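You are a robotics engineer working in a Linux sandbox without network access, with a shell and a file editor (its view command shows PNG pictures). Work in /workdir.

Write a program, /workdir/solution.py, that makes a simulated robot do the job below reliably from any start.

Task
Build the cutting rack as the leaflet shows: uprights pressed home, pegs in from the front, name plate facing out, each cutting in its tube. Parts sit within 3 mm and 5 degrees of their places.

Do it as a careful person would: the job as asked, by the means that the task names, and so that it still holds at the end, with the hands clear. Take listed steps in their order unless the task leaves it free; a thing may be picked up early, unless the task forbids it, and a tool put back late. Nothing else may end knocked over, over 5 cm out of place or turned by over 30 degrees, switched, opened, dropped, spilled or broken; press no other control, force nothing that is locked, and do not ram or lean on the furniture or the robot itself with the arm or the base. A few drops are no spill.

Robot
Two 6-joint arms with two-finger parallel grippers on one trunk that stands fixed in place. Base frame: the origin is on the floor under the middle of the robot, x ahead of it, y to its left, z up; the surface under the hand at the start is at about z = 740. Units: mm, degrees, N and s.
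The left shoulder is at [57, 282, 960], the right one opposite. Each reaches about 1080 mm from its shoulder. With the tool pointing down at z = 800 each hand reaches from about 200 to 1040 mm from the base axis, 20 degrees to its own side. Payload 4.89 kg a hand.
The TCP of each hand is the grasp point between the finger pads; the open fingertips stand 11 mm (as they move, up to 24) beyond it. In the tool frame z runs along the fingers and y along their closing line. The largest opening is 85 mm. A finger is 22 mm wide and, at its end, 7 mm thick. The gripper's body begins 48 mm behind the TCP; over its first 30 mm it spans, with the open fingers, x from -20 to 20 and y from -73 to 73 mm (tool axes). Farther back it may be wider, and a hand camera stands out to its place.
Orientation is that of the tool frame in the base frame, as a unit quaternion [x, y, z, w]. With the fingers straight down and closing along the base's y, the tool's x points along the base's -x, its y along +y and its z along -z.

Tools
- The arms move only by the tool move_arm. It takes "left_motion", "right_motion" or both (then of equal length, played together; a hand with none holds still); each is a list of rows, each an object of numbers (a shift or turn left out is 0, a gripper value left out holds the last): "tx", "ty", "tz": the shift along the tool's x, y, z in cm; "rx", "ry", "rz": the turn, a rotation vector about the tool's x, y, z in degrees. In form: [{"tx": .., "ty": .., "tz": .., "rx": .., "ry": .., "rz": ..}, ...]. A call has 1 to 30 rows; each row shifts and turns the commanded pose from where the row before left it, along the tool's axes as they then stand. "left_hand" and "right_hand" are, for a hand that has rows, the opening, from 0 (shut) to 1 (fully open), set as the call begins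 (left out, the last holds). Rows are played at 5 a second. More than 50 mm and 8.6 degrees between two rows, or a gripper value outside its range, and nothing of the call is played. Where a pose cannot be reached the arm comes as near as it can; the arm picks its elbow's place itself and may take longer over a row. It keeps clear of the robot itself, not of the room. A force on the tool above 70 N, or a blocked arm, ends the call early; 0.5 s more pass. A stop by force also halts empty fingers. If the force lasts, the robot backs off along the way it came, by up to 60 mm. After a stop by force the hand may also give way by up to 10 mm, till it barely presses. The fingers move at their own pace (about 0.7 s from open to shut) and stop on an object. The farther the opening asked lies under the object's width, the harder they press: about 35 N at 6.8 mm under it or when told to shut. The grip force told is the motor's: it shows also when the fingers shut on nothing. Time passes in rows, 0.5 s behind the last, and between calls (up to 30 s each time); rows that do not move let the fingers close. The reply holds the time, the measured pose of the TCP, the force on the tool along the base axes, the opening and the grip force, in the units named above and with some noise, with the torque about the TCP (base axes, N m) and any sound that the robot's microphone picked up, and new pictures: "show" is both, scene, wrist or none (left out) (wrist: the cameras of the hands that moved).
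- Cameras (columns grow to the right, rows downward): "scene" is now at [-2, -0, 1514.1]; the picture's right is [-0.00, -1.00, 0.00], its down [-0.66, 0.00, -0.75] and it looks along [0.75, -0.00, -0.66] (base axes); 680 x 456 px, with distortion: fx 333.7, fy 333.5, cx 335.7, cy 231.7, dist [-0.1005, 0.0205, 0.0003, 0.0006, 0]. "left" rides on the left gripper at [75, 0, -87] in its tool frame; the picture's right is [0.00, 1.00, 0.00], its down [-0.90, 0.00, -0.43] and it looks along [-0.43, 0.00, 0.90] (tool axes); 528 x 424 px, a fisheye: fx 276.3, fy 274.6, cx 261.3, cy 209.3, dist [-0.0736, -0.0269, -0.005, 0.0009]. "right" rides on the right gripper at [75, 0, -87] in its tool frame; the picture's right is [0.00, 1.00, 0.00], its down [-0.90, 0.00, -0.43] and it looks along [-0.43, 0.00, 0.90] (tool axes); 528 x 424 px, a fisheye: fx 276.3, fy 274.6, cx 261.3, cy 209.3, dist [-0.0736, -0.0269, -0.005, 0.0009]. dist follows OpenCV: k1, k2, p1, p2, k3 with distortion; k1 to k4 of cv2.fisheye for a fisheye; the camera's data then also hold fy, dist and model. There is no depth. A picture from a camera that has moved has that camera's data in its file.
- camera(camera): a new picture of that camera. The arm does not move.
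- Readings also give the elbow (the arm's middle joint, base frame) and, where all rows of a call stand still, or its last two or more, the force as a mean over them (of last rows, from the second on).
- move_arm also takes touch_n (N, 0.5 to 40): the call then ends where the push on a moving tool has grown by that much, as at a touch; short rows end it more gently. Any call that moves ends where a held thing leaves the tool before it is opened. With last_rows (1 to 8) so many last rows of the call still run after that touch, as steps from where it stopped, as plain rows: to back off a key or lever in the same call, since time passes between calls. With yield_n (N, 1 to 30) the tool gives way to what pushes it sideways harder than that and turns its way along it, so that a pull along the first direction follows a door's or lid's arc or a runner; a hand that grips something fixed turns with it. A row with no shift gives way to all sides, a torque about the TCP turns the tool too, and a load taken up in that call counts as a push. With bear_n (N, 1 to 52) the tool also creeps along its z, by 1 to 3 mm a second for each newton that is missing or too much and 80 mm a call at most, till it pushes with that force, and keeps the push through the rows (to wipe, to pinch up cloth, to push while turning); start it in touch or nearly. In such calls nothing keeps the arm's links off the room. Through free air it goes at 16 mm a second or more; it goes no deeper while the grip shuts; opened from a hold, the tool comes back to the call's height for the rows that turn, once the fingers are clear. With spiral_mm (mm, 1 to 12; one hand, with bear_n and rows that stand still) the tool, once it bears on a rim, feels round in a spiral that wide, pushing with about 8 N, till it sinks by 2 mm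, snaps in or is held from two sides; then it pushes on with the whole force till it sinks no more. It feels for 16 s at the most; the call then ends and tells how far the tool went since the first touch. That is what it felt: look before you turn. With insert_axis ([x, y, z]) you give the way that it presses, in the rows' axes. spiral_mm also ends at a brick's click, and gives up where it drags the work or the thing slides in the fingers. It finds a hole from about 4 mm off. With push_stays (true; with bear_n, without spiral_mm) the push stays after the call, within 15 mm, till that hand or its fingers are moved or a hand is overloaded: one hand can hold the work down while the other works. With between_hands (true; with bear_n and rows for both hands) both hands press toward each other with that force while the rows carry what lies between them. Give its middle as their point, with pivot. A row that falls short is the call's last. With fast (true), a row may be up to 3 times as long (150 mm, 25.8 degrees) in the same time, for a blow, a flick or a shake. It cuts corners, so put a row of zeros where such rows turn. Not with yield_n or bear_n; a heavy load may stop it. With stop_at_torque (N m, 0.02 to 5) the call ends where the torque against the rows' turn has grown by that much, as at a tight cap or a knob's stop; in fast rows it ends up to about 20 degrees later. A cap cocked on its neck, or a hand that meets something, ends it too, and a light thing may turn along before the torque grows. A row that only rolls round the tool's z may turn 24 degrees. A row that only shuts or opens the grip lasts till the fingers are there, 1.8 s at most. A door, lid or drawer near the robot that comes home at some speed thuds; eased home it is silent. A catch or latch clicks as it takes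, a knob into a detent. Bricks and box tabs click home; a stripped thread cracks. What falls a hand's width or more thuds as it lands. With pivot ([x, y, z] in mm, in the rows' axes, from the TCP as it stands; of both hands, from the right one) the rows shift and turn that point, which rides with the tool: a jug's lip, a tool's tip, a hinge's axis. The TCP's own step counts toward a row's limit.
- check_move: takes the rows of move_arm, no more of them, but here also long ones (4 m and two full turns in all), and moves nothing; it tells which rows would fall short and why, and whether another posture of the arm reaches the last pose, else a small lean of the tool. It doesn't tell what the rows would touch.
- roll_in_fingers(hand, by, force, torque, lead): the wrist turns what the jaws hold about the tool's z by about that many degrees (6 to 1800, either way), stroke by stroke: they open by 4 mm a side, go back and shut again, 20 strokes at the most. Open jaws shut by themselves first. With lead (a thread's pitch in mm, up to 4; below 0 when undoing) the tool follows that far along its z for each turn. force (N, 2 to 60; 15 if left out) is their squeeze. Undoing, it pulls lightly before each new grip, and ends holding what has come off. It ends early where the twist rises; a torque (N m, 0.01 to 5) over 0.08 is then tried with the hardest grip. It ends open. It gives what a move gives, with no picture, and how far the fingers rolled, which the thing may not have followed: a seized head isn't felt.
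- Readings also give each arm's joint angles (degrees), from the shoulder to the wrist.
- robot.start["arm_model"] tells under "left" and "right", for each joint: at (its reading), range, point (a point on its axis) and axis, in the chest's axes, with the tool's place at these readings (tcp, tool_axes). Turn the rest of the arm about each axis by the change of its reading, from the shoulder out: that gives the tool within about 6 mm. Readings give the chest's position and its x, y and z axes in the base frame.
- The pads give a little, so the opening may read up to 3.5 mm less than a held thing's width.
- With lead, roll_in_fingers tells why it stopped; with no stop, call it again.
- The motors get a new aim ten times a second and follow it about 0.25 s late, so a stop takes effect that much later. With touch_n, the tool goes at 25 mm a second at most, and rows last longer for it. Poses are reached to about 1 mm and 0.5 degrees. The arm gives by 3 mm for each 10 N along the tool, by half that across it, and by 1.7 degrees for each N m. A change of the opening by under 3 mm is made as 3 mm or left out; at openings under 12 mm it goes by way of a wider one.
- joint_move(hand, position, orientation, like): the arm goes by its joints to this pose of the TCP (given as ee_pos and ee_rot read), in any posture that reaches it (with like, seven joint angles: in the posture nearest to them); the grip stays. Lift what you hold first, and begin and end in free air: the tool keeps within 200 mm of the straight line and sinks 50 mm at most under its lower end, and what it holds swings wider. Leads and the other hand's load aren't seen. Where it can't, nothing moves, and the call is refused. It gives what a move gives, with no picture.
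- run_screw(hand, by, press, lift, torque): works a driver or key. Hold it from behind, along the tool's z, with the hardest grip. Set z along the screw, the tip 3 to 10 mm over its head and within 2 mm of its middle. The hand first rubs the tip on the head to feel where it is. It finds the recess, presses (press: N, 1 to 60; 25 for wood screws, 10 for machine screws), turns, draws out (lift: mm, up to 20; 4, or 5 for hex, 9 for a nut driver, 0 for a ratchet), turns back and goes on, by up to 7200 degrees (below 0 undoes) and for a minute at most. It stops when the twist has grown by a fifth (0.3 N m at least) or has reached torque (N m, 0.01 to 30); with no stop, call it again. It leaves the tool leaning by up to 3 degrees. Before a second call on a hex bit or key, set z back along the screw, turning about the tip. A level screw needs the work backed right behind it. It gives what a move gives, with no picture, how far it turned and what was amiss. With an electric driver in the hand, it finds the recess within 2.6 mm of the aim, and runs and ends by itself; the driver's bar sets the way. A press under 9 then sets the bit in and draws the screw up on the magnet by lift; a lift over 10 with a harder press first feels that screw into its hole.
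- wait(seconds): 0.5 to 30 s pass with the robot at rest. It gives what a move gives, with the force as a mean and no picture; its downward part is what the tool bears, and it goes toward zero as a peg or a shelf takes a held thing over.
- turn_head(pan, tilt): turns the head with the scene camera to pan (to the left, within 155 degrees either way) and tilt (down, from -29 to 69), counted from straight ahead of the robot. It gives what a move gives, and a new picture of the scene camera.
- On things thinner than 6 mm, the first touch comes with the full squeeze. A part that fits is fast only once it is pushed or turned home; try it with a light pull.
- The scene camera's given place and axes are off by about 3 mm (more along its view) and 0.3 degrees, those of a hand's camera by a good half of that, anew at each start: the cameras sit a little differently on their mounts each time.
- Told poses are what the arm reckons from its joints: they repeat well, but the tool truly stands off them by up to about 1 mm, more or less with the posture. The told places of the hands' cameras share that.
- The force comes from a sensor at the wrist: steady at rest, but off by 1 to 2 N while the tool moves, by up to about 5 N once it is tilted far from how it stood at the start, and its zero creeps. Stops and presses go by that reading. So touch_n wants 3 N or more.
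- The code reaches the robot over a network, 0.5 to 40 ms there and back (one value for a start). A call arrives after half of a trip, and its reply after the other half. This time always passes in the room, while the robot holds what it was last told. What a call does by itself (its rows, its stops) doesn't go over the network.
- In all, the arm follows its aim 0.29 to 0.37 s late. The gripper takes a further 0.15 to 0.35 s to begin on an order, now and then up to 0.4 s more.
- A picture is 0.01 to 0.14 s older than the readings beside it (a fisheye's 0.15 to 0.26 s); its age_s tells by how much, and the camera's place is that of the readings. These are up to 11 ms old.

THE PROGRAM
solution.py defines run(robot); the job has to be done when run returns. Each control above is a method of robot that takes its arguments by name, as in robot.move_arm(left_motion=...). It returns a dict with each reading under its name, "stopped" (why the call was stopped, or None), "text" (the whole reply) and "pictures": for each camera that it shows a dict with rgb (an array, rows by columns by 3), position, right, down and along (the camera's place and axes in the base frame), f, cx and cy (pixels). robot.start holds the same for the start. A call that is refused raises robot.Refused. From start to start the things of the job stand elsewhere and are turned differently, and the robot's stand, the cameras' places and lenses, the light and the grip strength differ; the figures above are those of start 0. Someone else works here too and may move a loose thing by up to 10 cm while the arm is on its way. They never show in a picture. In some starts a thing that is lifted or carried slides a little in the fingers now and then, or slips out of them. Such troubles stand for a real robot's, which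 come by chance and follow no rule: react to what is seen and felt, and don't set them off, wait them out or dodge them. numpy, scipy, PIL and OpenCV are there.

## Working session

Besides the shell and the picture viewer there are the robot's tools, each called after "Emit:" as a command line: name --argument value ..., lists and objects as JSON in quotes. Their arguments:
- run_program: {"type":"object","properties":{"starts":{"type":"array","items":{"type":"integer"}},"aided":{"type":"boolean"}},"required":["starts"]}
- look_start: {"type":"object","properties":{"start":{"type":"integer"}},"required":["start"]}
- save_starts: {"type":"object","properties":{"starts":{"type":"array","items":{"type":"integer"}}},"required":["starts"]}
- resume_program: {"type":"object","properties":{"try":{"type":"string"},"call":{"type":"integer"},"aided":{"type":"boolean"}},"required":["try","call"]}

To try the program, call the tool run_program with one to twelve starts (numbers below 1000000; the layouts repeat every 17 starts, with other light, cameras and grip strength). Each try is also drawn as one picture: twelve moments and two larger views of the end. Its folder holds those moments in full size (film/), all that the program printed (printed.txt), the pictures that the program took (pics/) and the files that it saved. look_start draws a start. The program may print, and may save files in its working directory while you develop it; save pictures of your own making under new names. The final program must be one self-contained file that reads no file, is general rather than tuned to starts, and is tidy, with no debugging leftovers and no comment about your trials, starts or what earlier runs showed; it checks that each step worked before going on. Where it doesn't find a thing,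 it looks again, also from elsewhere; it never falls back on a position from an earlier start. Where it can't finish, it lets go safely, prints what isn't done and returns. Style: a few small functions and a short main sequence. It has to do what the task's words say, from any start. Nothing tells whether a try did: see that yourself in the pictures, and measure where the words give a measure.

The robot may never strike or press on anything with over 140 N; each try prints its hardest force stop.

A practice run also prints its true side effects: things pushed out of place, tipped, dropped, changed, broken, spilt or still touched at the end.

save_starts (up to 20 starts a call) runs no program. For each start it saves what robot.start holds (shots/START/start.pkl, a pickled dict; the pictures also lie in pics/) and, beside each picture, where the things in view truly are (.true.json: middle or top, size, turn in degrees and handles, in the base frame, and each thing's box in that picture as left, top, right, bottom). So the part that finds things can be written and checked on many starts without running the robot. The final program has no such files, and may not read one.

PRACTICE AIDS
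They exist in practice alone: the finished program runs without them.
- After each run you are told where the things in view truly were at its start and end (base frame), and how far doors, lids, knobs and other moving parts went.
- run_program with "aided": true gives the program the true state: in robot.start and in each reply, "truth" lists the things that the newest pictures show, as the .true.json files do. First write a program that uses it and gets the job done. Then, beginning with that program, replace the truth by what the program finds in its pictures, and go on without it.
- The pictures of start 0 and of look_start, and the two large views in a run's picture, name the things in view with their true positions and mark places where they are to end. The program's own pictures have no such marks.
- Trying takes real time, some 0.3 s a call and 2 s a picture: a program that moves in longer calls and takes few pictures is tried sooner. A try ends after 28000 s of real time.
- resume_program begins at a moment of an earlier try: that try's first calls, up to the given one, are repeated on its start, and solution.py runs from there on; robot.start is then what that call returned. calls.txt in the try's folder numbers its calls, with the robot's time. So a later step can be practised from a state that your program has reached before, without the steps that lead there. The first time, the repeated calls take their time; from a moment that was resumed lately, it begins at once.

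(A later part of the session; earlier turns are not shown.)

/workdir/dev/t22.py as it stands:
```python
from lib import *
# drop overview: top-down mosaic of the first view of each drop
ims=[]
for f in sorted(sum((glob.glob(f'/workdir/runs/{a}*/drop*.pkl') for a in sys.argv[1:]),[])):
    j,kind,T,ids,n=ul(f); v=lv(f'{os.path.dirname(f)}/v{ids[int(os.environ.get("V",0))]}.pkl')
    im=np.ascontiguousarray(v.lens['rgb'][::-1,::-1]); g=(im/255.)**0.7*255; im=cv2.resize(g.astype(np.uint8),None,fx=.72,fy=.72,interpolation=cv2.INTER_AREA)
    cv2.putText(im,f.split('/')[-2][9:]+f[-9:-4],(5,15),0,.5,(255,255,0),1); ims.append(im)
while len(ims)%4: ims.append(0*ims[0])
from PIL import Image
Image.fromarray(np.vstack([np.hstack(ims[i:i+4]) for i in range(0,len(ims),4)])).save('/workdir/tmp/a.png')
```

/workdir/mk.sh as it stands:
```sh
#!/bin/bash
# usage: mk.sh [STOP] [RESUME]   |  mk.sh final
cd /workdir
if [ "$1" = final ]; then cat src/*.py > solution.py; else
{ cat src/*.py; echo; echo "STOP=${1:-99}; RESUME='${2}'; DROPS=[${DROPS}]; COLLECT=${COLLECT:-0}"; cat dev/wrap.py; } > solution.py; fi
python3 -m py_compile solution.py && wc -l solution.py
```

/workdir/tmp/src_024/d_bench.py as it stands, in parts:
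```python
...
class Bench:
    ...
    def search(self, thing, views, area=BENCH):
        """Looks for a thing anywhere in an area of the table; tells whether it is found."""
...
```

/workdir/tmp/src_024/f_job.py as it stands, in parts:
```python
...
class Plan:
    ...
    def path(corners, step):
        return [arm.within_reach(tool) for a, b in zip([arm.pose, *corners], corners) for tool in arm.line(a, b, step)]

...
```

Emit:
run_program --starts '[107,108,109,110]'

```text
start 107: the program ran to its end; ended at 281 s after 174 calls; force stops 0; side effects: none; picture: runs/027_start107/film.png
truly, at the start (base frame, mm): rack base middle [771.0, 163.0, 756.0], turned -92.0 degrees; locking peg middle [621.0, 490.0, 749.0], turned -91.0 degrees; locking peg middle [597.0, 560.0, 749.0], turned -66.0 degrees; dark rail middle [672.0, 149.0, 756.0], turned -91.0 degrees; green rail middle [880.0, 150.0, 756.0], turned -90.0 degrees; rooting tube middle [615.0, 415.0, 808.0], turned -89.0 degrees; pothos cutting middle [789.0, -209.0, 812.0], turned -90.0 degrees; rooting tube middle [670.0, 416.0, 808.0], turned -89.0 degrees; inch plant cutting middle [818.0, 515.0, 812.0], turned -102.0 degrees; rooting tube middle [725.0, 418.0, 808.0], turned -89.0 degrees; coleus cutting middle [701.0, 541.0, 812.0], turned -102.0 degrees; rooting tube middle [617.0, -118.0, 808.0], turned -86.0 degrees; pothos cutting middle [909.0, -210.0, 812.0], turned -90.0 degrees; rooting tube middle [672.0, -114.0, 808.0], turned -86.0 degrees; inch plant cutting middle [760.0, 528.0, 812.0], turned -102.0 degrees; rooting tube middle [727.0, -110.0, 808.0], turned -86.0 degrees
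truly, at the end (base frame, mm): rack base middle [771.0, 163.0, 756.0], turned -92.0 degrees; locking peg middle [621.0, 490.0, 749.0], turned -91.0 degrees; locking peg middle [597.0, 560.0, 749.0], turned -66.0 degrees; dark rail middle [698.0, 157.0, 756.0], turned -91.0 degrees; green rail middle [836.0, 154.0, 762.0], turned -94.0 degrees; rooting tube middle [615.0, 415.0, 808.0], turned -89.0 degrees; pothos cutting middle [789.0, -209.0, 812.0], turned -90.0 degrees; rooting tube middle [670.0, 416.0, 808.0], turned -89.0 degrees; inch plant cutting middle [818.0, 515.0, 812.0], turned -102.0 degrees; rooting tube middle [725.0, 418.0, 808.0], turned -89.0 degrees; coleus cutting middle [701.0, 541.0, 812.0], turned -102.0 degrees; rooting tube middle [617.0, -118.0, 808.0], turned -86.0 degrees; pothos cutting middle [909.0, -210.0, 812.0], turned -90.0 degrees; rooting tube middle [672.0, -114.0, 808.0], turned -86.0 degrees; inch plant cutting middle [760.0, 528.0, 812.0], turned -102.0 degrees; rooting tube middle [727.0, -110.0, 808.0], turned -86.0 degrees

start 108: the program ran to its end; ended at 318 s after 178 calls; force stops 0; side effects: none; picture: runs/027_start108/film.png
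truly, at the start (base frame, mm): rack base middle [875.0, 95.0, 756.0], turned -91.0 degrees; locking peg middle [697.0, 421.0, 749.0], turned -114.0 degrees; locking peg middle [745.0, 538.0, 749.0], turned -99.0 degrees; dark rail middle [739.0, 102.0, 756.0], turned -100.0 degrees; green rail middle [991.0, 91.0, 756.0], turned -89.0 degrees; rooting tube middle [798.0, 380.0, 808.0], turned -93.0 degrees; pothos cutting middle [794.0, -255.0, 812.0], turned -102.0 degrees; rooting tube middle [853.0, 377.0, 808.0], turned -93.0 degrees; inch plant cutting middle [984.0, 476.0, 812.0], turned -111.0 degrees; rooting tube middle [908.0, 375.0, 808.0], turned -93.0 degrees; coleus cutting middle [872.0, 520.0, 812.0], turned -111.0 degrees; rooting tube middle [730.0, -165.0, 808.0], turned -90.0 degrees; pothos cutting middle [911.0, -281.0, 812.0], turned -102.0 degrees; rooting tube middle [785.0, -165.0, 808.0], turned -90.0 degrees; inch plant cutting middle [928.0, 498.0, 812.0], turned -111.0 degrees; rooting tube middle [840.0, -165.0, 808.0], turned -90.0 degrees
truly, at the end (base frame, mm): rack base middle [875.0, 95.0, 756.0], turned -91.0 degrees; locking peg middle [697.0, 421.0, 749.0], turned -114.0 degrees; locking peg middle [745.0, 538.0, 749.0], turned -99.0 degrees; dark rail middle [790.0, 106.0, 752.0], turned -91.0 degrees; green rail middle [989.0, 94.0, 756.0], turned -92.0 degrees; rooting tube middle [798.0, 380.0, 808.0], turned -93.0 degrees; pothos cutting middle [794.0, -255.0, 812.0], turned -102.0 degrees; rooting tube middle [853.0, 377.0, 808.0], turned -93.0 degrees; inch plant cutting middle [984.0, 476.0, 812.0], turned -111.0 degrees; rooting tube middle [908.0, 375.0, 808.0], turned -93.0 degrees; coleus cutting middle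 [872.0, 520.0, 812.0], turned -111.0 degrees; rooting tube middle [730.0, -165.0, 808.0], turned -90.0 degrees; pothos cutting middle [911.0, -281.0, 812.0], turned -102.0 degrees; rooting tube middle [785.0, -165.0, 808.0], turned -90.0 degrees; inch plant cutting middle [928.0, 498.0, 812.0], turned -111.0 degrees; rooting tube middle [840.0, -165.0, 808.0], turned -90.0 degrees

start 109: the program ran to its end; ended at 292 s after 174 calls; force stops 0; side effects: none; picture: runs/027_start109/film.png
truly, at the start (base frame, mm): rack base middle [788.0, 146.0, 756.0], turned -92.0 degrees; locking peg middle [692.0, 514.0, 749.0], turned -95.0 degrees; locking peg middle [673.0, 587.0, 749.0], turned 75.0 degrees; dark rail middle [679.0, 143.0, 756.0], turned -90.0 degrees; green rail middle [918.0, 141.0, 756.0], turned -100.0 degrees; rooting tube middle [688.0, 418.0, 808.0], turned -88.0 degrees; pothos cutting middle [736.0, -248.0, 812.0], turned -89.0 degrees; rooting tube middle [743.0, 419.0, 808.0], turned -88.0 degrees; inch plant cutting middle [909.0, 518.0, 812.0], turned -114.0 degrees; rooting tube middle [798.0, 421.0, 808.0], turned -88.0 degrees; coleus cutting middle [800.0, 568.0, 812.0], turned -114.0 degrees; rooting tube middle [674.0, -120.0, 808.0], turned -90.0 degrees; pothos cutting middle [856.0, -245.0, 812.0], turned -89.0 degrees; rooting tube middle [729.0, -119.0, 808.0], turned -90.0 degrees; inch plant cutting middle [854.0, 543.0, 812.0], turned -114.0 degrees; rooting tube middle [784.0, -119.0, 808.0], turned -90.0 degrees
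truly, at the end (base frame, mm): rack base middle [788.0, 146.0, 756.0], turned -92.0 degrees; locking peg middle [692.0, 514.0, 749.0], turned -95.0 degrees; locking peg middle [673.0, 587.0, 749.0], turned 75.0 degrees; dark rail middle [683.0, 142.0, 756.0], turned -90.0 degrees; green rail middle [908.0, 142.0, 756.0], turned -98.0 degrees; rooting tube middle [688.0, 418.0, 808.0], turned -88.0 degrees; pothos cutting middle [736.0, -248.0, 812.0], turned -89.0 degrees; rooting tube middle [743.0, 419.0, 808.0], turned -88.0 degrees; inch plant cutting middle [909.0, 518.0, 812.0], turned -114.0 degrees; rooting tube middle [798.0, 421.0, 808.0], turned -88.0 degrees; coleus cutting middle [800.0, 568.0, 812.0], turned -114.0 degrees; rooting tube middle [674.0, -120.0, 808.0], turned -90.0 degrees; pothos cutting middle [856.0, -245.0, 812.0], turned -89.0 degrees; rooting tube middle [729.0, -119.0, 808.0], turned -90.0 degrees; inch plant cutting middle [854.0, 543.0, 812.0], turned -114.0 degrees; rooting tube middle [784.0, -119.0, 808.0], turned -90.0 degrees

start 110: the program ran to its end; ended at 330 s after 180 calls; force stops 0; side effects: none; picture: runs/027_start110/film.png
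truly, at the start (base frame, mm): rack base middle [866.0, -14.0, 756.0], turned -92.0 degrees; locking peg middle [698.0, 347.0, 749.0], turned -110.0 degrees; locking peg middle [732.0, 451.0, 749.0], turned -112.0 degrees; dark rail middle [715.0, 2.0, 756.0], turned -87.0 degrees; green rail middle [972.0, -8.0, 756.0], turned -85.0 degrees; rooting tube middle [760.0, 267.0, 808.0], turned -93.0 degrees; pothos cutting middle [879.0, -354.0, 812.0], turned -101.0 degrees; rooting tube middle [815.0, 264.0, 808.0], turned -93.0 degrees; inch plant cutting middle [941.0, 431.0, 812.0], turned -55.0 degrees; rooting tube middle [870.0, 261.0, 808.0], turned -93.0 degrees; coleus cutting middle [842.0, 363.0, 812.0], turned -55.0 degrees; rooting tube middle [730.0, -265.0, 808.0], turned -90.0 degrees; pothos cutting middle [997.0, -377.0, 812.0], turned -101.0 degrees; rooting tube middle [785.0, -265.0, 808.0], turned -90.0 degrees; inch plant cutting middle [892.0, 397.0, 812.0], turned -55.0 degrees; rooting tube middle [840.0, -265.0, 808.0], turned -90.0 degrees
truly, at the end (base frame, mm): rack base middle [866.0, -14.0, 756.0], turned -92.0 degrees; locking peg middle [698.0, 347.0, 749.0], turned -110.0 degrees; locking peg middle [732.0, 451.0, 749.0], turned -112.0 degrees; dark rail middle [717.0, 3.0, 756.0], turned -98.0 degrees; green rail middle [951.0, -7.0, 762.0], turned -83.0 degrees; rooting tube middle [760.0, 267.0, 808.0], turned -93.0 degrees; pothos cutting middle [879.0, -354.0, 812.0], turned -101.0 degrees; rooting tube middle [815.0, 264.0, 808.0], turned -93.0 degrees; inch plant cutting middle [941.0, 431.0, 812.0], turned -55.0 degrees; rooting tube middle [870.0, 261.0, 808.0], turned -93.0 degrees; coleus cutting middle [842.0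, 363.0, 812.0], turned -55.0 degrees; rooting tube middle [730.0, -265.0, 808.0], turned -90.0 degrees; pothos cutting middle [997.0, -377.0, 812.0], turned -101.0 degrees; rooting tube middle [785.0, -265.0, 808.0], turned -90.0 degrees; inch plant cutting middle [892.0, 397.0, 812.0], turned -55.0 degrees; rooting tube middle [840.0, -265.0, 808.0], turned -90.0 degrees
```

```bash
cd /workdir/dev && grep -h INJECTED ../runs/027_*/log.txt | cut -c1-100; export OMP_NUM_THREADS=1; python3 t22.py 027; cd ..; DROPS=4,5,6 COLLECT=1 ./mk.sh 7
```

```text
[126|220] INJECTED DROP dark rail 0 4 695.4 159.1 854.6 / -0.03 0.50 -1.73
[158|262] INJECTED DROP green rail 5 12 791.1 155.7 909.0 / -0.05 -0.27 -1.05
[127|226] INJECTED DROP dark rail 5 10 805.5 95.3 910.2 / 0.17 -0.35 -0.28
[160|282] INJECTED DROP green rail 0 14 980.7 91.2 861.4 / 0.10 -0.02 0.69
[126|228] INJECTED DROP dark rail 0 4 709.2 145.3 853.6 / -0.15 -0.09 -1.38
[158|273] INJECTED DROP green rail 5 14 833.3 143.4 910.6 / -0.11 0.01 -6.90
[126|220] INJECTED DROP dark rail 3 10 742.0 -3.0 909.8 / -0.13 0.32 1.20
[161|285] INJECTED DROP green rail 3 13 942.0 -10.6 915.3 / 0.10 0.10 3.93
1277 solution.py
```

View /workdir/tmp/a.png

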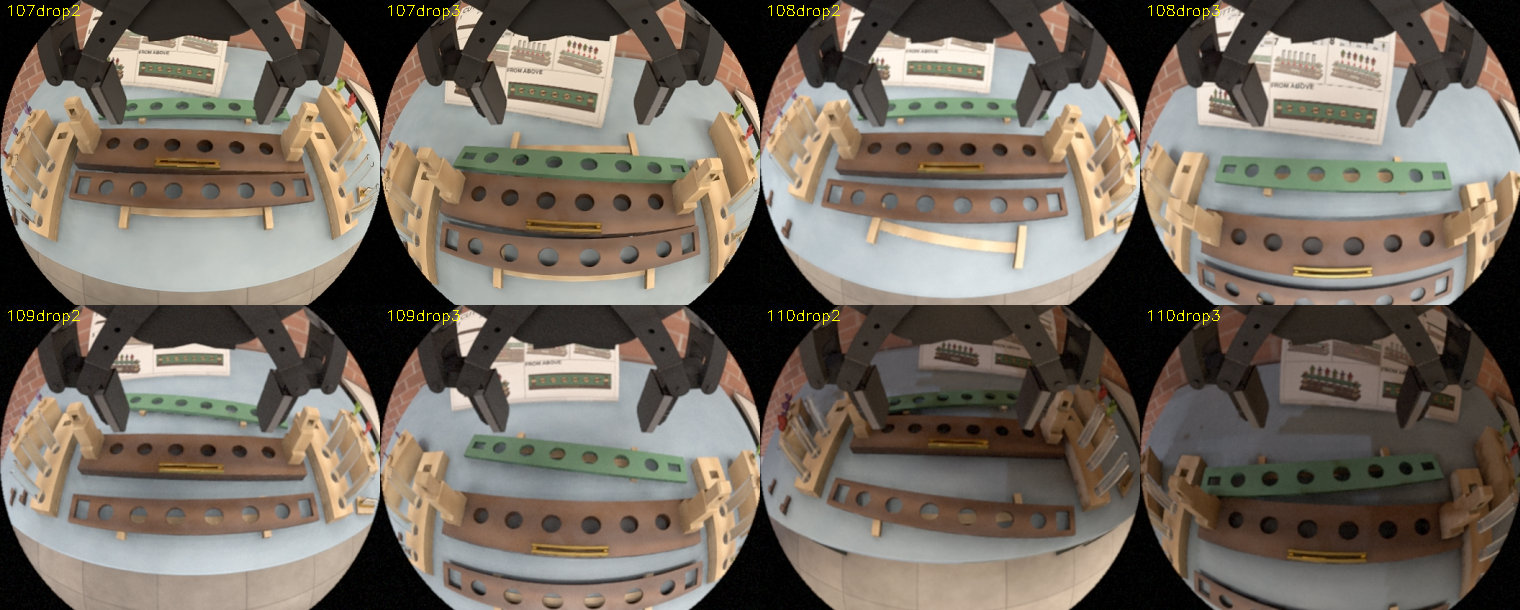

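Emit:
run_program --starts '[111,112,113,114,115,116]'

```text
start 111: the program ran to its end; ended at 477 s after 283 calls; force stops 0; side effects: rack key on the floor; picture: runs/028_start111/film.png
truly, at the start (base frame, mm): rack base middle [796.0, 43.0, 756.0], turned -95.0 degrees; locking peg middle [710.0, 388.0, 749.0], turned -85.0 degrees; locking peg middle [679.0, 439.0, 749.0], turned -95.0 degrees; dark rail middle [685.0, 50.0, 756.0], turned -90.0 degrees; green rail middle [954.0, 10.0, 756.0], turned -96.0 degrees; rooting tube middle [666.0, 305.0, 808.0], turned -86.0 degrees; pothos cutting middle [854.0, -323.0, 812.0], turned -90.0 degrees; rooting tube middle [721.0, 308.0, 808.0], turned -86.0 degrees; inch plant cutting middle [884.0, 455.0, 812.0], turned -99.0 degrees; rooting tube middle [775.0, 312.0, 808.0], turned -86.0 degrees; coleus cutting middle [765.0, 474.0, 812.0], turned -99.0 degrees; rooting tube middle [642.0, -215.0, 808.0], turned -88.0 degrees; pothos cutting middle [974.0, -324.0, 812.0], turned -90.0 degrees; rooting tube middle [697.0, -213.0, 808.0], turned -88.0 degrees; inch plant cutting middle [825.0, 465.0, 812.0], turned -99.0 degrees; rooting tube middle [752.0, -211.0, 808.0], turned -88.0 degrees
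truly, at the end (base frame, mm): rack base middle [796.0, 43.0, 756.0], turned -95.0 degrees; locking peg middle [677.0, 576.0, 9.0], turned -150.0 degrees; locking peg middle [711.0, 76.0, 751.0], turned 123.0 degrees; dark rail middle [801.0, 43.0, 793.0], turned -95.0 degrees; green rail middle [801.0, 43.0, 838.0], turned -96.0 degrees; rooting tube middle [666.0, 305.0, 808.0], turned -86.0 degrees; pothos cutting middle [854.0, -323.0, 812.0], turned -90.0 degrees; rooting tube middle [721.0, 308.0, 808.0], turned -86.0 degrees; inch plant cutting middle [884.0, 455.0, 812.0], turned -99.0 degrees; rooting tube middle [775.0, 312.0, 808.0], turned -86.0 degrees; coleus cutting middle [765.0, 474.0, 812.0], turned -99.0 degrees; rooting tube middle [642.0, -215.0, 808.0], turned -88.0 degrees; pothos cutting middle [974.0, -324.0, 812.0], turned -90.0 degrees; rooting tube middle [697.0, -213.0, 808.0], turned -88.0 degrees; inch plant cutting middle [825.0, 465.0, 812.0], turned -99.0 degrees; rooting tube middle [752.0, -211.0, 808.0], turned -88.0 degrees
The peg is not where it was; trying again

start 112: the program ran to its end; ended at 495 s after 249 calls; force stops 0; side effects: none; picture: runs/028_start112/film.png
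truly, at the start (base frame, mm): rack base middle [854.0, 4.0, 756.0], turned -98.0 degrees; locking peg middle [810.0, 408.0, 749.0], turned -101.0 degrees; locking peg middle [707.0, 336.0, 749.0], turned -55.0 degrees; dark rail middle [720.0, 6.0, 756.0], turned -92.0 degrees; green rail middle [979.0, 16.0, 756.0], turned -89.0 degrees; rooting tube middle [730.0, 265.0, 808.0], turned -90.0 degrees; pothos cutting middle [822.0, -411.0, 812.0], turned -77.0 degrees; rooting tube middle [785.0, 265.0, 808.0], turned -90.0 degrees; inch plant cutting middle [1031.0, 381.0, 812.0], turned -79.0 degrees; rooting tube middle [840.0, 265.0, 808.0], turned -90.0 degrees; coleus cutting middle [913.0, 359.0, 812.0], turned -79.0 degrees; rooting tube middle [777.0, -255.0, 808.0], turned -96.0 degrees; pothos cutting middle [939.0, -385.0, 812.0], turned -77.0 degrees; rooting tube middle [832.0, -260.0, 808.0], turned -96.0 degrees; inch plant cutting middle [972.0, 370.0, 812.0], turned -79.0 degrees; rooting tube middle [886.0, -266.0, 808.0], turned -96.0 degrees
truly, at the end (base frame, mm): rack base middle [854.0, 4.0, 756.0], turned -98.0 degrees; locking peg middle [810.0, 408.0, 749.0], turned -101.0 degrees; locking peg middle [707.0, 336.0, 749.0], turned -55.0 degrees; dark rail middle [859.0, 4.0, 793.0], turned -98.0 degrees; green rail middle [804.0, -2.0, 814.0], turned -76.0 degrees; rooting tube middle [730.0, 265.0, 808.0], turned -90.0 degrees; pothos cutting middle [822.0, -411.0, 812.0], turned -77.0 degrees; rooting tube middle [785.0, 265.0, 808.0], turned -90.0 degrees; inch plant cutting middle [1031.0, 381.0, 812.0], turned -79.0 degrees; rooting tube middle [840.0, 265.0, 808.0], turned -90.0 degrees; coleus cutting middle [913.0, 359.0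, 812.0], turned -79.0 degrees; rooting tube middle [777.0, -255.0, 808.0], turned -96.0 degrees; pothos cutting middle [939.0, -385.0, 812.0], turned -77.0 degrees; rooting tube middle [832.0, -260.0, 808.0], turned -96.0 degrees; inch plant cutting middle [972.0, 370.0, 812.0], turned -79.0 degrees; rooting tube middle [886.0, -266.0, 808.0], turned -96.0 degrees
The green rail is not in the fingers; trying again
Giving up: the green rail is not to be found. Not in place: 1 x green rail, 2 x peg, 1 x name plate, 6 x tube, 6 x cutting

start 113: the program ran to its end; ended at 398 s after 259 calls; force stops 0; side effects: none; picture: runs/028_start113/film.png
truly, at the start (base frame, mm): rack base middle [845.0, -63.0, 756.0], turned -90.0 degrees; locking peg middle [709.0, 277.0, 749.0], turned -89.0 degrees; locking peg middle [738.0, 367.0, 749.0], turned 2.0 degrees; dark rail middle [741.0, -50.0, 756.0], turned -90.0 degrees; green rail middle [1012.0, -62.0, 756.0], turned -92.0 degrees; rooting tube middle [737.0, 206.0, 808.0], turned -88.0 degrees; pothos cutting middle [832.0, -463.0, 812.0], turned -81.0 degrees; rooting tube middle [792.0, 208.0, 808.0], turned -88.0 degrees; inch plant cutting middle [936.0, 336.0, 812.0], turned -98.0 degrees; rooting tube middle [847.0, 209.0, 808.0], turned -88.0 degrees; coleus cutting middle [817.0, 353.0, 812.0], turned -98.0 degrees; rooting tube middle [731.0, -316.0, 808.0], turned -90.0 degrees; pothos cutting middle [951.0, -445.0, 812.0], turned -81.0 degrees; rooting tube middle [786.0, -316.0, 808.0], turned -90.0 degrees; inch plant cutting middle [877.0, 344.0, 812.0], turned -98.0 degrees; rooting tube middle [841.0, -316.0, 808.0], turned -90.0 degrees
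truly, at the end (base frame, mm): rack base middle [845.0, -63.0, 756.0], turned -90.0 degrees; locking peg middle [698.0, 289.0, 747.0], turned 24.0 degrees; locking peg middle [757.0, 380.0, 747.0], turned -173.0 degrees; dark rail middle [851.0, -63.0, 793.0], turned -90.0 degrees; green rail middle [851.0, -64.0, 838.0], turned -90.0 degrees; rooting tube middle [737.0, 206.0, 808.0], turned -89.0 degrees; rooting tube middle [792.0, 207.0, 808.0], turned -89.0 degrees; inch plant cutting middle [936.0, 336.0, 812.0], turned -98.0 degrees; rooting tube middle [847.0, 209.0, 808.0], turned -89.0 degrees; coleus cutting middle [817.0, 353.0, 812.0], turned -98.0 degrees; rooting tube middle [731.0, -315.0, 808.0], turned -90.0 degrees; pothos cutting middle [951.0, -445.0, 812.0], turned -81.0 degrees; rooting tube middle [786.0, -316.0, 808.0], turned -90.0 degrees; inch plant cutting middle [877.0, 344.0, 812.0], turned -98.0 degrees; rooting tube middle [841.0, -316.0, 808.0], turned -90.0 degrees; coleus cutting middle [892.0, -454.0, 812.0], turned -81.0 degrees

start 114: the program ran to its end; ended at 408 s after 259 calls; force stops 0; side effects: none; picture: runs/028_start114/film.png
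truly, at the start (base frame, mm): rack base middle [817.0, 38.0, 756.0], turned -90.0 degrees; locking peg middle [649.0, 336.0, 749.0], turned -82.0 degrees; locking peg middle [661.0, 475.0, 749.0], turned -73.0 degrees; dark rail middle [682.0, 37.0, 756.0], turned -94.0 degrees; green rail middle [958.0, 38.0, 756.0], turned -92.0 degrees; rooting tube middle [728.0, 331.0, 808.0], turned -98.0 degrees; pothos cutting middle [835.0, -336.0, 812.0], turned -108.0 degrees; rooting tube middle [782.0, 323.0, 808.0], turned -98.0 degrees; inch plant cutting middle [886.0, 448.0, 812.0], turned -99.0 degrees; rooting tube middle [837.0, 316.0, 808.0], turned -98.0 degrees; coleus cutting middle [768.0, 467.0, 812.0], turned -99.0 degrees; rooting tube middle [684.0, -216.0, 808.0], turned -91.0 degrees; pothos cutting middle [949.0, -373.0, 812.0], turned -108.0 degrees; rooting tube middle [739.0, -217.0, 808.0], turned -91.0 degrees; inch plant cutting middle [827.0, 457.0, 812.0], turned -99.0 degrees; rooting tube middle [794.0, -218.0, 808.0], turned -91.0 degrees
truly, at the end (base frame, mm): rack base middle [817.0, 38.0, 756.0], turned -90.0 degrees; locking peg middle [680.0, 214.0, 749.0], turned -68.0 degrees; locking peg middle [657.0, 476.0, 747.0], turned -67.0 degrees; dark rail middle [822.0, 38.0, 793.0], turned -90.0 degrees; green rail middle [822.0, 38.0, 838.0], turned -90.0 degrees; rooting tube middle [728.0, 331.0, 808.0], turned -98.0 degrees; pothos cutting middle [835.0, -336.0, 812.0], turned -108.0 degrees; rooting tube middle [782.0, 323.0, 808.0], turned -98.0 degrees; inch plant cutting middle [886.0, 448.0, 812.0], turned -99.0 degrees; rooting tube middle [837.0, 316.0, 808.0], turned -98.0 degrees; coleus cutting middle [768.0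, 467.0, 812.0], turned -99.0 degrees; rooting tube middle [684.0, -216.0, 808.0], turned -91.0 degrees; pothos cutting middle [949.0, -373.0, 812.0], turned -108.0 degrees; rooting tube middle [739.0, -217.0, 808.0], turned -91.0 degrees; inch plant cutting middle [827.0, 457.0, 812.0], turned -99.0 degrees; rooting tube middle [794.0, -218.0, 808.0], turned -91.0 degrees

start 115: the program ran to its end; ended at 501 s after 256 calls; force stops 0; side effects: none; picture: runs/028_start115/film.png
truly, at the start (base frame, mm): rack base middle [835.0, 8.0, 756.0], turned -93.0 degrees; locking peg middle [725.0, 343.0, 749.0], turned -103.0 degrees; locking peg middle [739.0, 433.0, 749.0], turned -83.0 degrees; dark rail middle [734.0, 11.0, 756.0], turned -88.0 degrees; green rail middle [978.0, -16.0, 756.0], turned -88.0 degrees; rooting tube middle [730.0, 265.0, 808.0], turned -90.0 degrees; pothos cutting middle [880.0, -361.0, 812.0], turned -105.0 degrees; rooting tube middle [785.0, 265.0, 808.0], turned -90.0 degrees; inch plant cutting middle [975.0, 417.0, 812.0], turned -66.0 degrees; rooting tube middle [840.0, 265.0, 808.0], turned -90.0 degrees; coleus cutting middle [865.0, 369.0, 812.0], turned -66.0 degrees; rooting tube middle [728.0, -271.0, 808.0], turned -89.0 degrees; pothos cutting middle [996.0, -392.0, 812.0], turned -105.0 degrees; rooting tube middle [783.0, -270.0, 808.0], turned -89.0 degrees; inch plant cutting middle [920.0, 393.0, 812.0], turned -66.0 degrees; rooting tube middle [837.0, -268.0, 808.0], turned -89.0 degrees
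truly, at the end (base frame, mm): rack base middle [920.0, 0.0, 756.0], turned -68.0 degrees; locking peg middle [725.0, 343.0, 749.0], turned -103.0 degrees; locking peg middle [739.0, 433.0, 749.0], turned -83.0 degrees; dark rail middle [926.0, 2.0, 793.0], turned -68.0 degrees; green rail middle [925.0, 1.0, 855.0], turned -68.0 degrees; rooting tube middle [730.0, 265.0, 808.0], turned -90.0 degrees; pothos cutting middle [880.0, -361.0, 812.0], turned -105.0 degrees; rooting tube middle [785.0, 265.0, 808.0], turned -90.0 degrees; inch plant cutting middle [975.0, 417.0, 812.0], turned -66.0 degrees; rooting tube middle [840.0, 265.0, 808.0], turned -90.0 degrees; coleus cutting middle [865.0, 369.0, 812.0], turned -66.0 degrees; rooting tube middle [728.0, -271.0, 808.0], turned -89.0 degrees; pothos cutting middle [996.0, -392.0, 812.0], turned -105.0 degrees; rooting tube middle [783.0, -270.0, 808.0], turned -89.0 degrees; inch plant cutting middle [920.0, 393.0, 812.0], turned -66.0 degrees; rooting tube middle [837.0, -268.0, 808.0], turned -89.0 degrees
The green rail has moved in the fingers; trying again
Giving up: the base is not to be found. Not in place: 1 x green rail, 2 x peg, 1 x name plate, 6 x tube, 6 x cutting

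start 116: the program ran to its end; ended at 675 s after 381 calls; force stops 0; side effects: none; picture: runs/028_start116/film.png
truly, at the start (base frame, mm): rack base middle [731.0, 107.0, 756.0], turned -92.0 degrees; locking peg middle [617.0, 412.0, 749.0], turned -124.0 degrees; locking peg middle [608.0, 475.0, 749.0], turned -104.0 degrees; dark rail middle [630.0, 105.0, 756.0], turned -89.0 degrees; green rail middle [860.0, 99.0, 756.0], turned -81.0 degrees; rooting tube middle [693.0, 368.0, 808.0], turned -88.0 degrees; pothos cutting middle [762.0, -307.0, 812.0], turned -92.0 degrees; rooting tube middle [748.0, 369.0, 808.0], turned -88.0 degrees; inch plant cutting middle [822.0, 504.0, 812.0], turned -87.0 degrees; rooting tube middle [803.0, 371.0, 808.0], turned -88.0 degrees; coleus cutting middle [702.0, 497.0, 812.0], turned -87.0 degrees; rooting tube middle [754.0, -166.0, 808.0], turned -98.0 degrees; pothos cutting middle [882.0, -312.0, 812.0], turned -92.0 degrees; rooting tube middle [808.0, -173.0, 808.0], turned -98.0 degrees; inch plant cutting middle [762.0, 501.0, 812.0], turned -87.0 degrees; rooting tube middle [863.0, -181.0, 808.0], turned -98.0 degrees
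truly, at the end (base frame, mm): rack base middle [731.0, 107.0, 756.0], turned -92.0 degrees; locking peg middle [598.0, 445.0, 749.0], turned -72.0 degrees; locking peg middle [608.0, 475.0, 749.0], turned -104.0 degrees; dark rail middle [736.0, 107.0, 793.0], turned -92.0 degrees; green rail middle [736.0, 107.0, 838.0], turned -92.0 degrees; rooting tube middle [693.0, 368.0, 808.0], turned -88.0 degrees; pothos cutting middle [762.0, -307.0, 812.0], turned -92.0 degrees; rooting tube middle [748.0, 369.0, 808.0], turned -88.0 degrees; inch plant cutting middle [822.0, 504.0, 812.0], turned -87.0 degrees; rooting tube middle [803.0, 371.0, 808.0], turned -88.0 degrees; coleus cutting middle [702.0, 497.0, 812.0], turned -87.0 degrees; rooting tube middle [754.0, -166.0, 808.0], turned -98.0 degrees; pothos cutting middle [882.0, -312.0, 812.0], turned -92.0 degrees; rooting tube middle [808.0, -173.0, 808.0], turned -98.0 degrees; inch plant cutting middle [762.0, 501.0, 812.0], turned -87.0 degrees; rooting tube middle [863.0, -181.0, 808.0], turned -98.0 degrees
The fingers met something by the peg; trying again
The fingers met something by the peg; trying again
The fingers met something by the peg; trying again
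The fingers met something by the peg; trying again
The fingers met something by the peg; trying again
The fingers met something by the peg; trying again
The fingers met something by the peg; trying again
The fingers met something by the peg; trying again
step failed: the peg could not be put in its place
```

```bash
cd /workdir/runs && for s in 112 115; do echo "#### $s"; sed -n '/STEP 3/,$p' 028_start$s/log.txt | grep -v 'search' | cut -c1-175 | head -44; done
```

```text
#### 112
[136|243] === STEP 3 green rail (resume call 136) real 269
[136|243] PICK green rail  [978.6  15.5 752. ] right cost 15.7 w 52 o 66 at [  -2.  -151.    16.6] z [0.15, 0.18, -0.97] yaw 92 spare 2
[138|248]   r grip 66.0 -> 66.5 0.1 F [0.0, -0.4, 0.8] 
[140|249]   fit57 v140 green rail sup 0.95 d 0.2 0.5 0.0 / 0.00 0.00 -0.06  at 978.8 16.0 0.52
[142|254]   r move touch_n=6 err [ 0.7  0.8 -0.5] 0.3deg F [0.2, 0.0, 1.0] 66.5 
[144|255]   fit58 v144 green rail sup 0.97 d 0.2 0.2 0.0 / 0.00 0.00 0.00  at 979.0 16.2 0.52
[146|258]   r grip 44.0 -> 52.5 28.1 F [0.2, -0.3, 1.8] 
[147|260]   r move touch_n=25 err [ 0.7 -0.3 -0.9] 0.1deg F [-0.1, 0.2, 0.3] 52.5 
[149|261]   fit59 v149 green rail HELD sup 0.97 d -0.0 0.6 0.0 / -0.00 0.24 -0.08
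[149|261]   fit60 v149 green rail HELD sup 0.97 d 0.1 0.6 -0.2 / 0.01 0.59 -0.09
[149|261]   fit61 v149 green rail HELD sup 0.99 d 0.0 0.0 -0.0 / -0.00 0.03 -0.03
[149|261] PLACE green rail [858.8   4.2 834. ]
[152|267]   fit62 v152 green rail HELD sup 0.54 d -0.0 0.2 -0.0 / 0.02 -0.01 0.04
[152|267]   fit63 v152 green rail HELD sup 0.97 d -0.1 -0.2 -0.8 / 0.03 6.16 0.00
[152|267]   fit64 v152 green rail HELD sup 0.98 d 0.0 -0.0 -0.0 / 0.04 0.14 -0.00
[152|267]   fit65 v152 base sup 0.88 d -0.0 -0.4 0.0 / 0.00 0.00 0.23  at 853.9 4.5 -8.16
[153|271]   r move touch_n=12 err [-0.5 -0.4  0.4] 1.8deg F [-3.7, -1.4, 0.4] 54.5 
[154|272]   r move touch_n=12 err [-0.1  0.5 -0.7] 0.4deg F [-3.8, -1.5, 1.0] 55.2 
[155|275]   !! stopped in row 11 (right hand): the held thing left the tool; the commanded pose is now the measured one | []
[155|275]   r move touch_n=12 err [ 1.2  0.1 22. ] 1.9deg F [0.3, 0.6, 1.7] 42.8 stopped in row 11 
[157|276] TROUBLE in check_hold : the green rail is not in the fingers
[157|276] RECOVER green rail
[158|277]   r grip 66.0 -> 65.5 0.2 F [0.4, 0.3, 2.4] 
[163|291]   fit66 v163 base sup 0.75 d -0.3 -0.1 0.0 / 0.00 0.00 -0.03  at 853.6 4.5 -8.18
[163|291]   fit67 v163 base sup 0.63 d -0.0 0.0 0.0 / 0.00 0.00 -0.00  at 853.6 4.5 -8.18
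[163|291]   fit68 v163 green rail sup 0.45 d 0.0 -0.0 0.0 / 0.00 0.00 -0.00
[170|302]   l move err [-1.4 -0.8 -4.1] 0.6deg F [-0.7, -0.4, 0.3] 0.0 
[248|492] TROUBLE in find : the green rail is not to be found
[249|495] END real 509
#### 115
[137|240] === STEP 3 green rail (resume call 137) real 282
[137|240] PICK green rail  [978.  -17.6 752. ] right cost 13.8 w 52 o 66 at [ -3.1 -79.4  18.4] z [0.2, 0.18, -0.96] yaw 94 spare 2
[140|254]   r grip 66.0 -> 66.9 0.0 F [-0.1, 0.5, 0.0] 
[142|255]   fit57 v142 green rail sup 0.93 d 0.3 0.9 0.0 / 0.00 0.00 -0.17  at 978.3 -16.7 1.72
[144|260]   r move touch_n=6 err [-0.4 -0.4  1. ] 0.2deg F [0.0, 0.2, 0.4] 66.9 
[146|261]   fit58 v146 green rail sup 0.98 d -0.4 0.2 0.0 / 0.00 0.00 0.01  at 977.9 -16.5 1.72
[148|264]   r grip 44.0 -> 52.4 31.3 F [0.5, 0.6, 0.8] 
[149|266]   r move touch_n=25 err [ 0.  -0.2 -0.3] 0.1deg F [0.5, 0.4, -1.1] 52.4 
[151|267]   fit59 v151 green rail HELD sup 0.98 d -0.1 0.3 -0.3 / 0.03 0.01 0.09
[151|267]   fit60 v151 green rail HELD sup 0.98 d -0.0 0.3 -0.6 / -0.02 0.06 0.09
[151|267]   fit61 v151 green rail HELD sup 0.98 d -0.0 0.0 0.0 / -0.01 -0.00 -0.00
[151|267] PLACE green rail [840.6   7.8 834. ]
[154|272]   fit62 v154 green rail HELD sup 0.97 d 0.0 -0.1 -0.1 / 0.05 -0.05 -0.06
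[154|272]   fit63 v154 green rail HELD sup 0.98 d 0.2 -0.1 -0.3 / 0.06 -0.01 -0.06
[154|272]   fit64 v154 green rail HELD sup 0.97 d 0.1 -0.0 -0.0 / 0.06 0.01 -0.00
[154|272]   fit65 v154 base sup 0.78 d -0.8 -0.4 0.0 / 0.00 0.00 0.08  at 834.7 7.7 -2.48
[155|276]   r move touch_n=12 err [0.3 0.1 0.2] 0.2deg F [0.0, 0.9, -0.3] 52.4 
[156|277]   r move touch_n=12 err [0.3 0.1 0.4] 0.2deg F [-0.2, 0.9, -0.3] 52.4 
[157|281]   r move touch_n=12 err [ 0.   0.1 10.6] 0.5deg F [0.7, 1.0, 1.9] 52.4 stopped in row 18 
[159|282]   fit66 v159 green rail HELD sup 0.46 d 0.0 -0.0 0.0 / 0.00 0.00 0.00
[159|282]   fit67 v159 green rail HELD sup 0.86 d 0.0 -0.3 -0.7 / -0.03 -4.01 0.43
[159|282]   fit68 v159 green rail HELD sup 0.93 d -0.3 0.0 0.4 / -0.07 -0.43 0.20
[159|282]   fit69 v159 base sup 0.98 d 0.9 0.6 0.0 / 0.00 0.00 -0.40  at 835.6 8.2 -2.88
[160|284]   r move touch_n=12 err [-0.7 -0.1 17.2] 0.3deg F [-0.1, 1.2, 1.3] 52.4 stopped in row 4 (
[162|285]   fit70 v162 green rail HELD sup 0.95 d -0.1 0.0 -0.0 / -0.06 -0.02 0.05
[162|285]   fit71 v162 green rail HELD sup 0.95 d -0.2 0.0 0.0 / -0.05 -0.08 0.06
[162|285]   fit72 v162 green rail HELD sup 0.96 d -0.1 -0.0 0.0 / -0.04 -0.03 0.00
[162|285]   fit73 v162 base sup 0.97 d 0.1 0.1 0.0 / 0.00 0.00 -0.05  at 835.7 8.3 -2.93
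[163|291]   !! stopped in row 5 (right hand): it sank and bears again, or is held from two sides; the commanded pose is now the measured one | []
[163|291]   r move bear_n=8 spiral_mm=3.5 insert_axis=[0.17155027171875187, 0.20736615289241694, 0.9631042430120537] err [ 0.  -0.4 -0.5] 0.8deg F [1.4, 1.8, 0.7] 52.4 stopped
[163|291] SPIRAL ['the right tool went since the first touch: [-0.1, -0.5, -0.5]'] ): it sank and bears again, or is held from two sides; the com
[164|292]   r move touch_n=12 err [-0.6 -0.5 17.2] 0.2deg F [-0.3, 1.0, 1.5] 52.4 stopped in row 5 (
[166|293]   fit74 v166 green rail HELD sup 0.96 d -0.1 0.2 -0.1 / -0.00 0.14 -0.09
[166|293]   fit75 v166 green rail HELD sup 0.95 d -0.2 0.2 -0.2 / -0.05 0.48 -0.11
[166|293]   fit76 v166 green rail HELD sup 0.95 d -0.1 0.1 0.1 / -0.04 0.03 -0.04
[166|293]   fit77 v166 base sup 0.95 d -0.0 -0.2 0.0 / 0.00 0.00 0.00  at 835.7 8.1 -2.93
[167|310]   r move bear_n=8 spiral_mm=3.5 insert_axis=[0.18143583421662263, 0.2193342011382694, 0.9586310793382173] err [ 4.7  0.2 -7.6] 1.9deg F [-5.3, -1.7, 7.6] 51.3 
[167|310] SPIRAL ['the right tool went since the first touch: [4.9, 0.2, -7.4]'] 
[168|312]   r move touch_n=12 err [ 4.8 -0.3  6.5] 1.0deg F [1.1, 0.4, -0.7] 51.7 stopped in row 5 (
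[170|313]   fit78 v170 green rail HELD sup 0.20 d 0.0 0.0 0.0 / 0.00 -0.00 -0.00
[170|313]   fit79 v170 green rail HELD sup 0.45 d 0.0 0.0 0.0 / 0.00 -0.00 -0.00
[170|313]   fit80 v170 green rail HELD sup 0.45 d 0.0 0.0 0.0 / 0.00 -0.00 -0.00
[170|313] TROUBLE in check_hold : the green rail has moved in the fingers
[170|313] RECOVER green rail
```

```bash
cd /workdir/dev && cat sf.py | head -30; grep -h -A14 'PICK green' ../runs/02[1348]*/log.txt | grep 'PICK green' | sed 's/.*rail *//' | cut -c1-110 | awk '{print}' | sort -k6,6n -t' ' | awk '{$1=$1};1' | cut -c1-95 | sed 's/w 52 o//; s/752. \]//' | column -c 200
```

```text
# show fits: sf.py run idx... ; crop around thing, raw | overlay
from lib import *
run=glob.glob(f'/workdir/runs/{sys.argv[1]}*')[0]; rows=[]; k=float(os.environ.get('K',3)); w=int(os.environ.get('W',260))
for i in sys.argv[2:]:
    b,t,ids,spread,frame=ul(f'{run}/f{i}.pkl'); v=lv(f'{run}/v{ids[0]}.pkl')
    t2=KINDS[t.kind.name]; sup=b.fit(t,[v],spread,frame)
    E=np.concatenate([x.edges for x in b.family(t)]); E=visible_edges(v,E,grown(b.boxes(),-1.5)); print(i,t.kind.name,len(E),round(float(sup),2))
    raw=cv2.resize(v.lens['rgb'],None,fx=k,fy=k,interpolation=cv2.INTER_CUBIC); P=E[:,0].mean(0) if len(E) else t.pose[:3,3]
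    rows.append(stack([crop(raw,v,P,k,w),crop(overlay(v,E,k,raw.copy()),v,P,k,w)],int(os.environ.get('AX',0))))
save('/workdir/tmp/a.png',stack(rows,1-int(os.environ.get('AX',0))))bash: column: command not found
```

```bash
cd /workdir/dev && export OMP_NUM_THREADS=1; cat > t23.py <<'E'
import sys,glob,re,os
# rail placements: grip, strokes, pivots
for run in sorted(sum((glob.glob(f'/workdir/runs/{a}*') for a in sys.argv[2:]),[])):
    on=0; out=[]
    for l in open(run+'/log.txt'):
        if 'PICK' in l or '=== STEP' in l: on=0
        m=re.search(r'PICK '+sys.argv[1]+r' rail +\[ *([\d.]+).*\] (\w)\w+ cost ([\d.]+).* at \[ *(\S+) +(\S+) +(\S+?) *\] z \[(.*?), (.*?),',l)
        if m: on=1; out.append(f'| x{float(m[1]):.0f} {m[2]} c{m[3]} y{float(m[5]):.0f} z{m[6]} ({m[7]},{m[8]})')
        if not on: continue
        m=re.search(r'move touch_n=12 err \[(.*?)\].*stopped',l)
        if m: out.append('stop%.0f'%float(m[1].split()[2]))
        m=re.search(r'HELD sup (\S+) d .* / \S+ (\S+)',l)
        if m and abs(float(m[2]))>1.2: out.append('piv'+m[2])
        if 'TROUBLE' in l: out.append('TROUBLE')
    if out: print(os.path.basename(run)[:3]+'_'+os.path.basename(run)[9:],' '.join(out)[:170])
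E
python3 t23.py green 021 023 024 028; python3 t23.py dark 021 023 024 028 | grep 'piv\|TROU\|stop[1-9]'; W=400 K=1.7 python3 sf.py 028_start115 65 69
```

```text
021_10 | x979 r c15.8 y-130 z17.7 (0.14,0.34)
021_11 | x1012 r c19.0 y-153 z18.2 (0.21,0.17)
021_12 | x958 l c8.3 y80 z16.5 (0.1,-0.18)
021_13 | x979 l c13.6 y129 z15.9 (0.11,-0.34)
021_14 | x860 l c1.0 y0 z16.8 (0.0,-0.0)
021_7 | x919 l c2.0 y0 z16.7 (0.05,-0.01)
021_8 | x972 r c16.2 y-130 z17.7 (0.12,0.35) TROUBLE | x973 r c16.5 y-128 z18.2 (0.19,0.19)
021_9 | x955 r c7.6 y-80 z16.5 (0.12,0.16)
023_10 | x979 r c15.6 y-128 z18.5 (0.14,0.34) piv3.55
023_11 | x1011 r c17.1 y-126 z18.4 (0.21,0.17)
023_13 | x979 l c14.0 y128 z18.6 (0.11,-0.34)
023_15 | x904 l c2.4 y26 z16.7 (0.05,-0.01)
023_16 | x866 r c1.4 y-0 z16.8 (-0.0,0.0) stop16 piv-3.95 stop17 stop14 stop15 stop14 piv3.08
023_9 | x955 r c7.3 y-79 z16.7 (0.12,0.16)
024_17 | x987 l c13.4 y82 z20.4 (0.15,-0.34) piv9.18 TROUBLE TROUBLE
024_18 | x977 r c12.4 y-81 z18.5 (0.17,0.33)
024_19 | x992 l c17.9 y153 z18.5 (0.16,-0.34) piv2.74 piv1.28
024_20 | x930 r c4.2 y-53 z16.8 (0.07,0.17)
024_21 | x882 l c1.2 y0 z16.8 (0.0,-0.0)
024_22 | x880 l c1.0 y0 z16.8 (-0.0,-0.0)
024_23 | x992 l c11.3 y80 z20.5 (0.16,-0.17) piv8.78 piv9.38 stop36 TROUBLE piv8.24 piv-2.50 stop6 piv2.27 | x994 l c13.4 y151 z16.7 (0.11,-0.17)
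024_24 | x919 l c2.0 y0 z16.7 (0.05,-0.01)
024_25 | x973 r c15.8 y-81 z18.4 (0.16,0.36)
024_27 | x980 r c15.9 y-81 z18.4 (0.19,0.34)
024_29 | x959 l c8.5 y53 z16.6 (0.15,-0.18)
024_31 | x859 l c1.0 y0 z16.8 (0.0,-0.0)
028_111 | x954 r c7.2 y-79 z16.7 (0.12,0.16)
028_112 | x979 r c15.7 y-151 z16.6 (0.15,0.18) piv6.16 stop22 TROUBLE TROUBLE
028_113 | x1012 r c18.3 y-153 z18.5 (0.16,0.34)
028_114 | x958 l c8.5 y53 z16.6 (0.15,-0.18)
028_115 | x978 r c13.8 y-79 z18.4 (0.2,0.18) stop11 piv-4.01 stop17 stop17 stop6 TROUBLE TROUBLE TROUBLE
028_116 | x861 l c1.0 y0 z16.8 (0.0,-0.0)
021_12 | x682 l c1.0 y0 z16.8 (-0.0,-0.0) piv-1.75
021_8 | x714 r c2.3 y-26 z16.7 (0.05,0.0) TROUBLE TROUBLE
021_9 | x685 l c0.9 y0 z16.8 (0.0,-0.0) stop25 piv-2.42 piv2.86
023_16 | x615 r c0.6 y-0 z16.8 (0.0,0.0) piv-1.52
024_25 | x716 r c2.2 y-26 z16.7 (0.05,0.0) stop37 piv-1.95 stop39 stop38 stop38
024_31 | x629 l c0.6 y0 z16.8 (0.0,-0.0) piv-1.28
65 base 221 0.78
69 base 62 0.98
```

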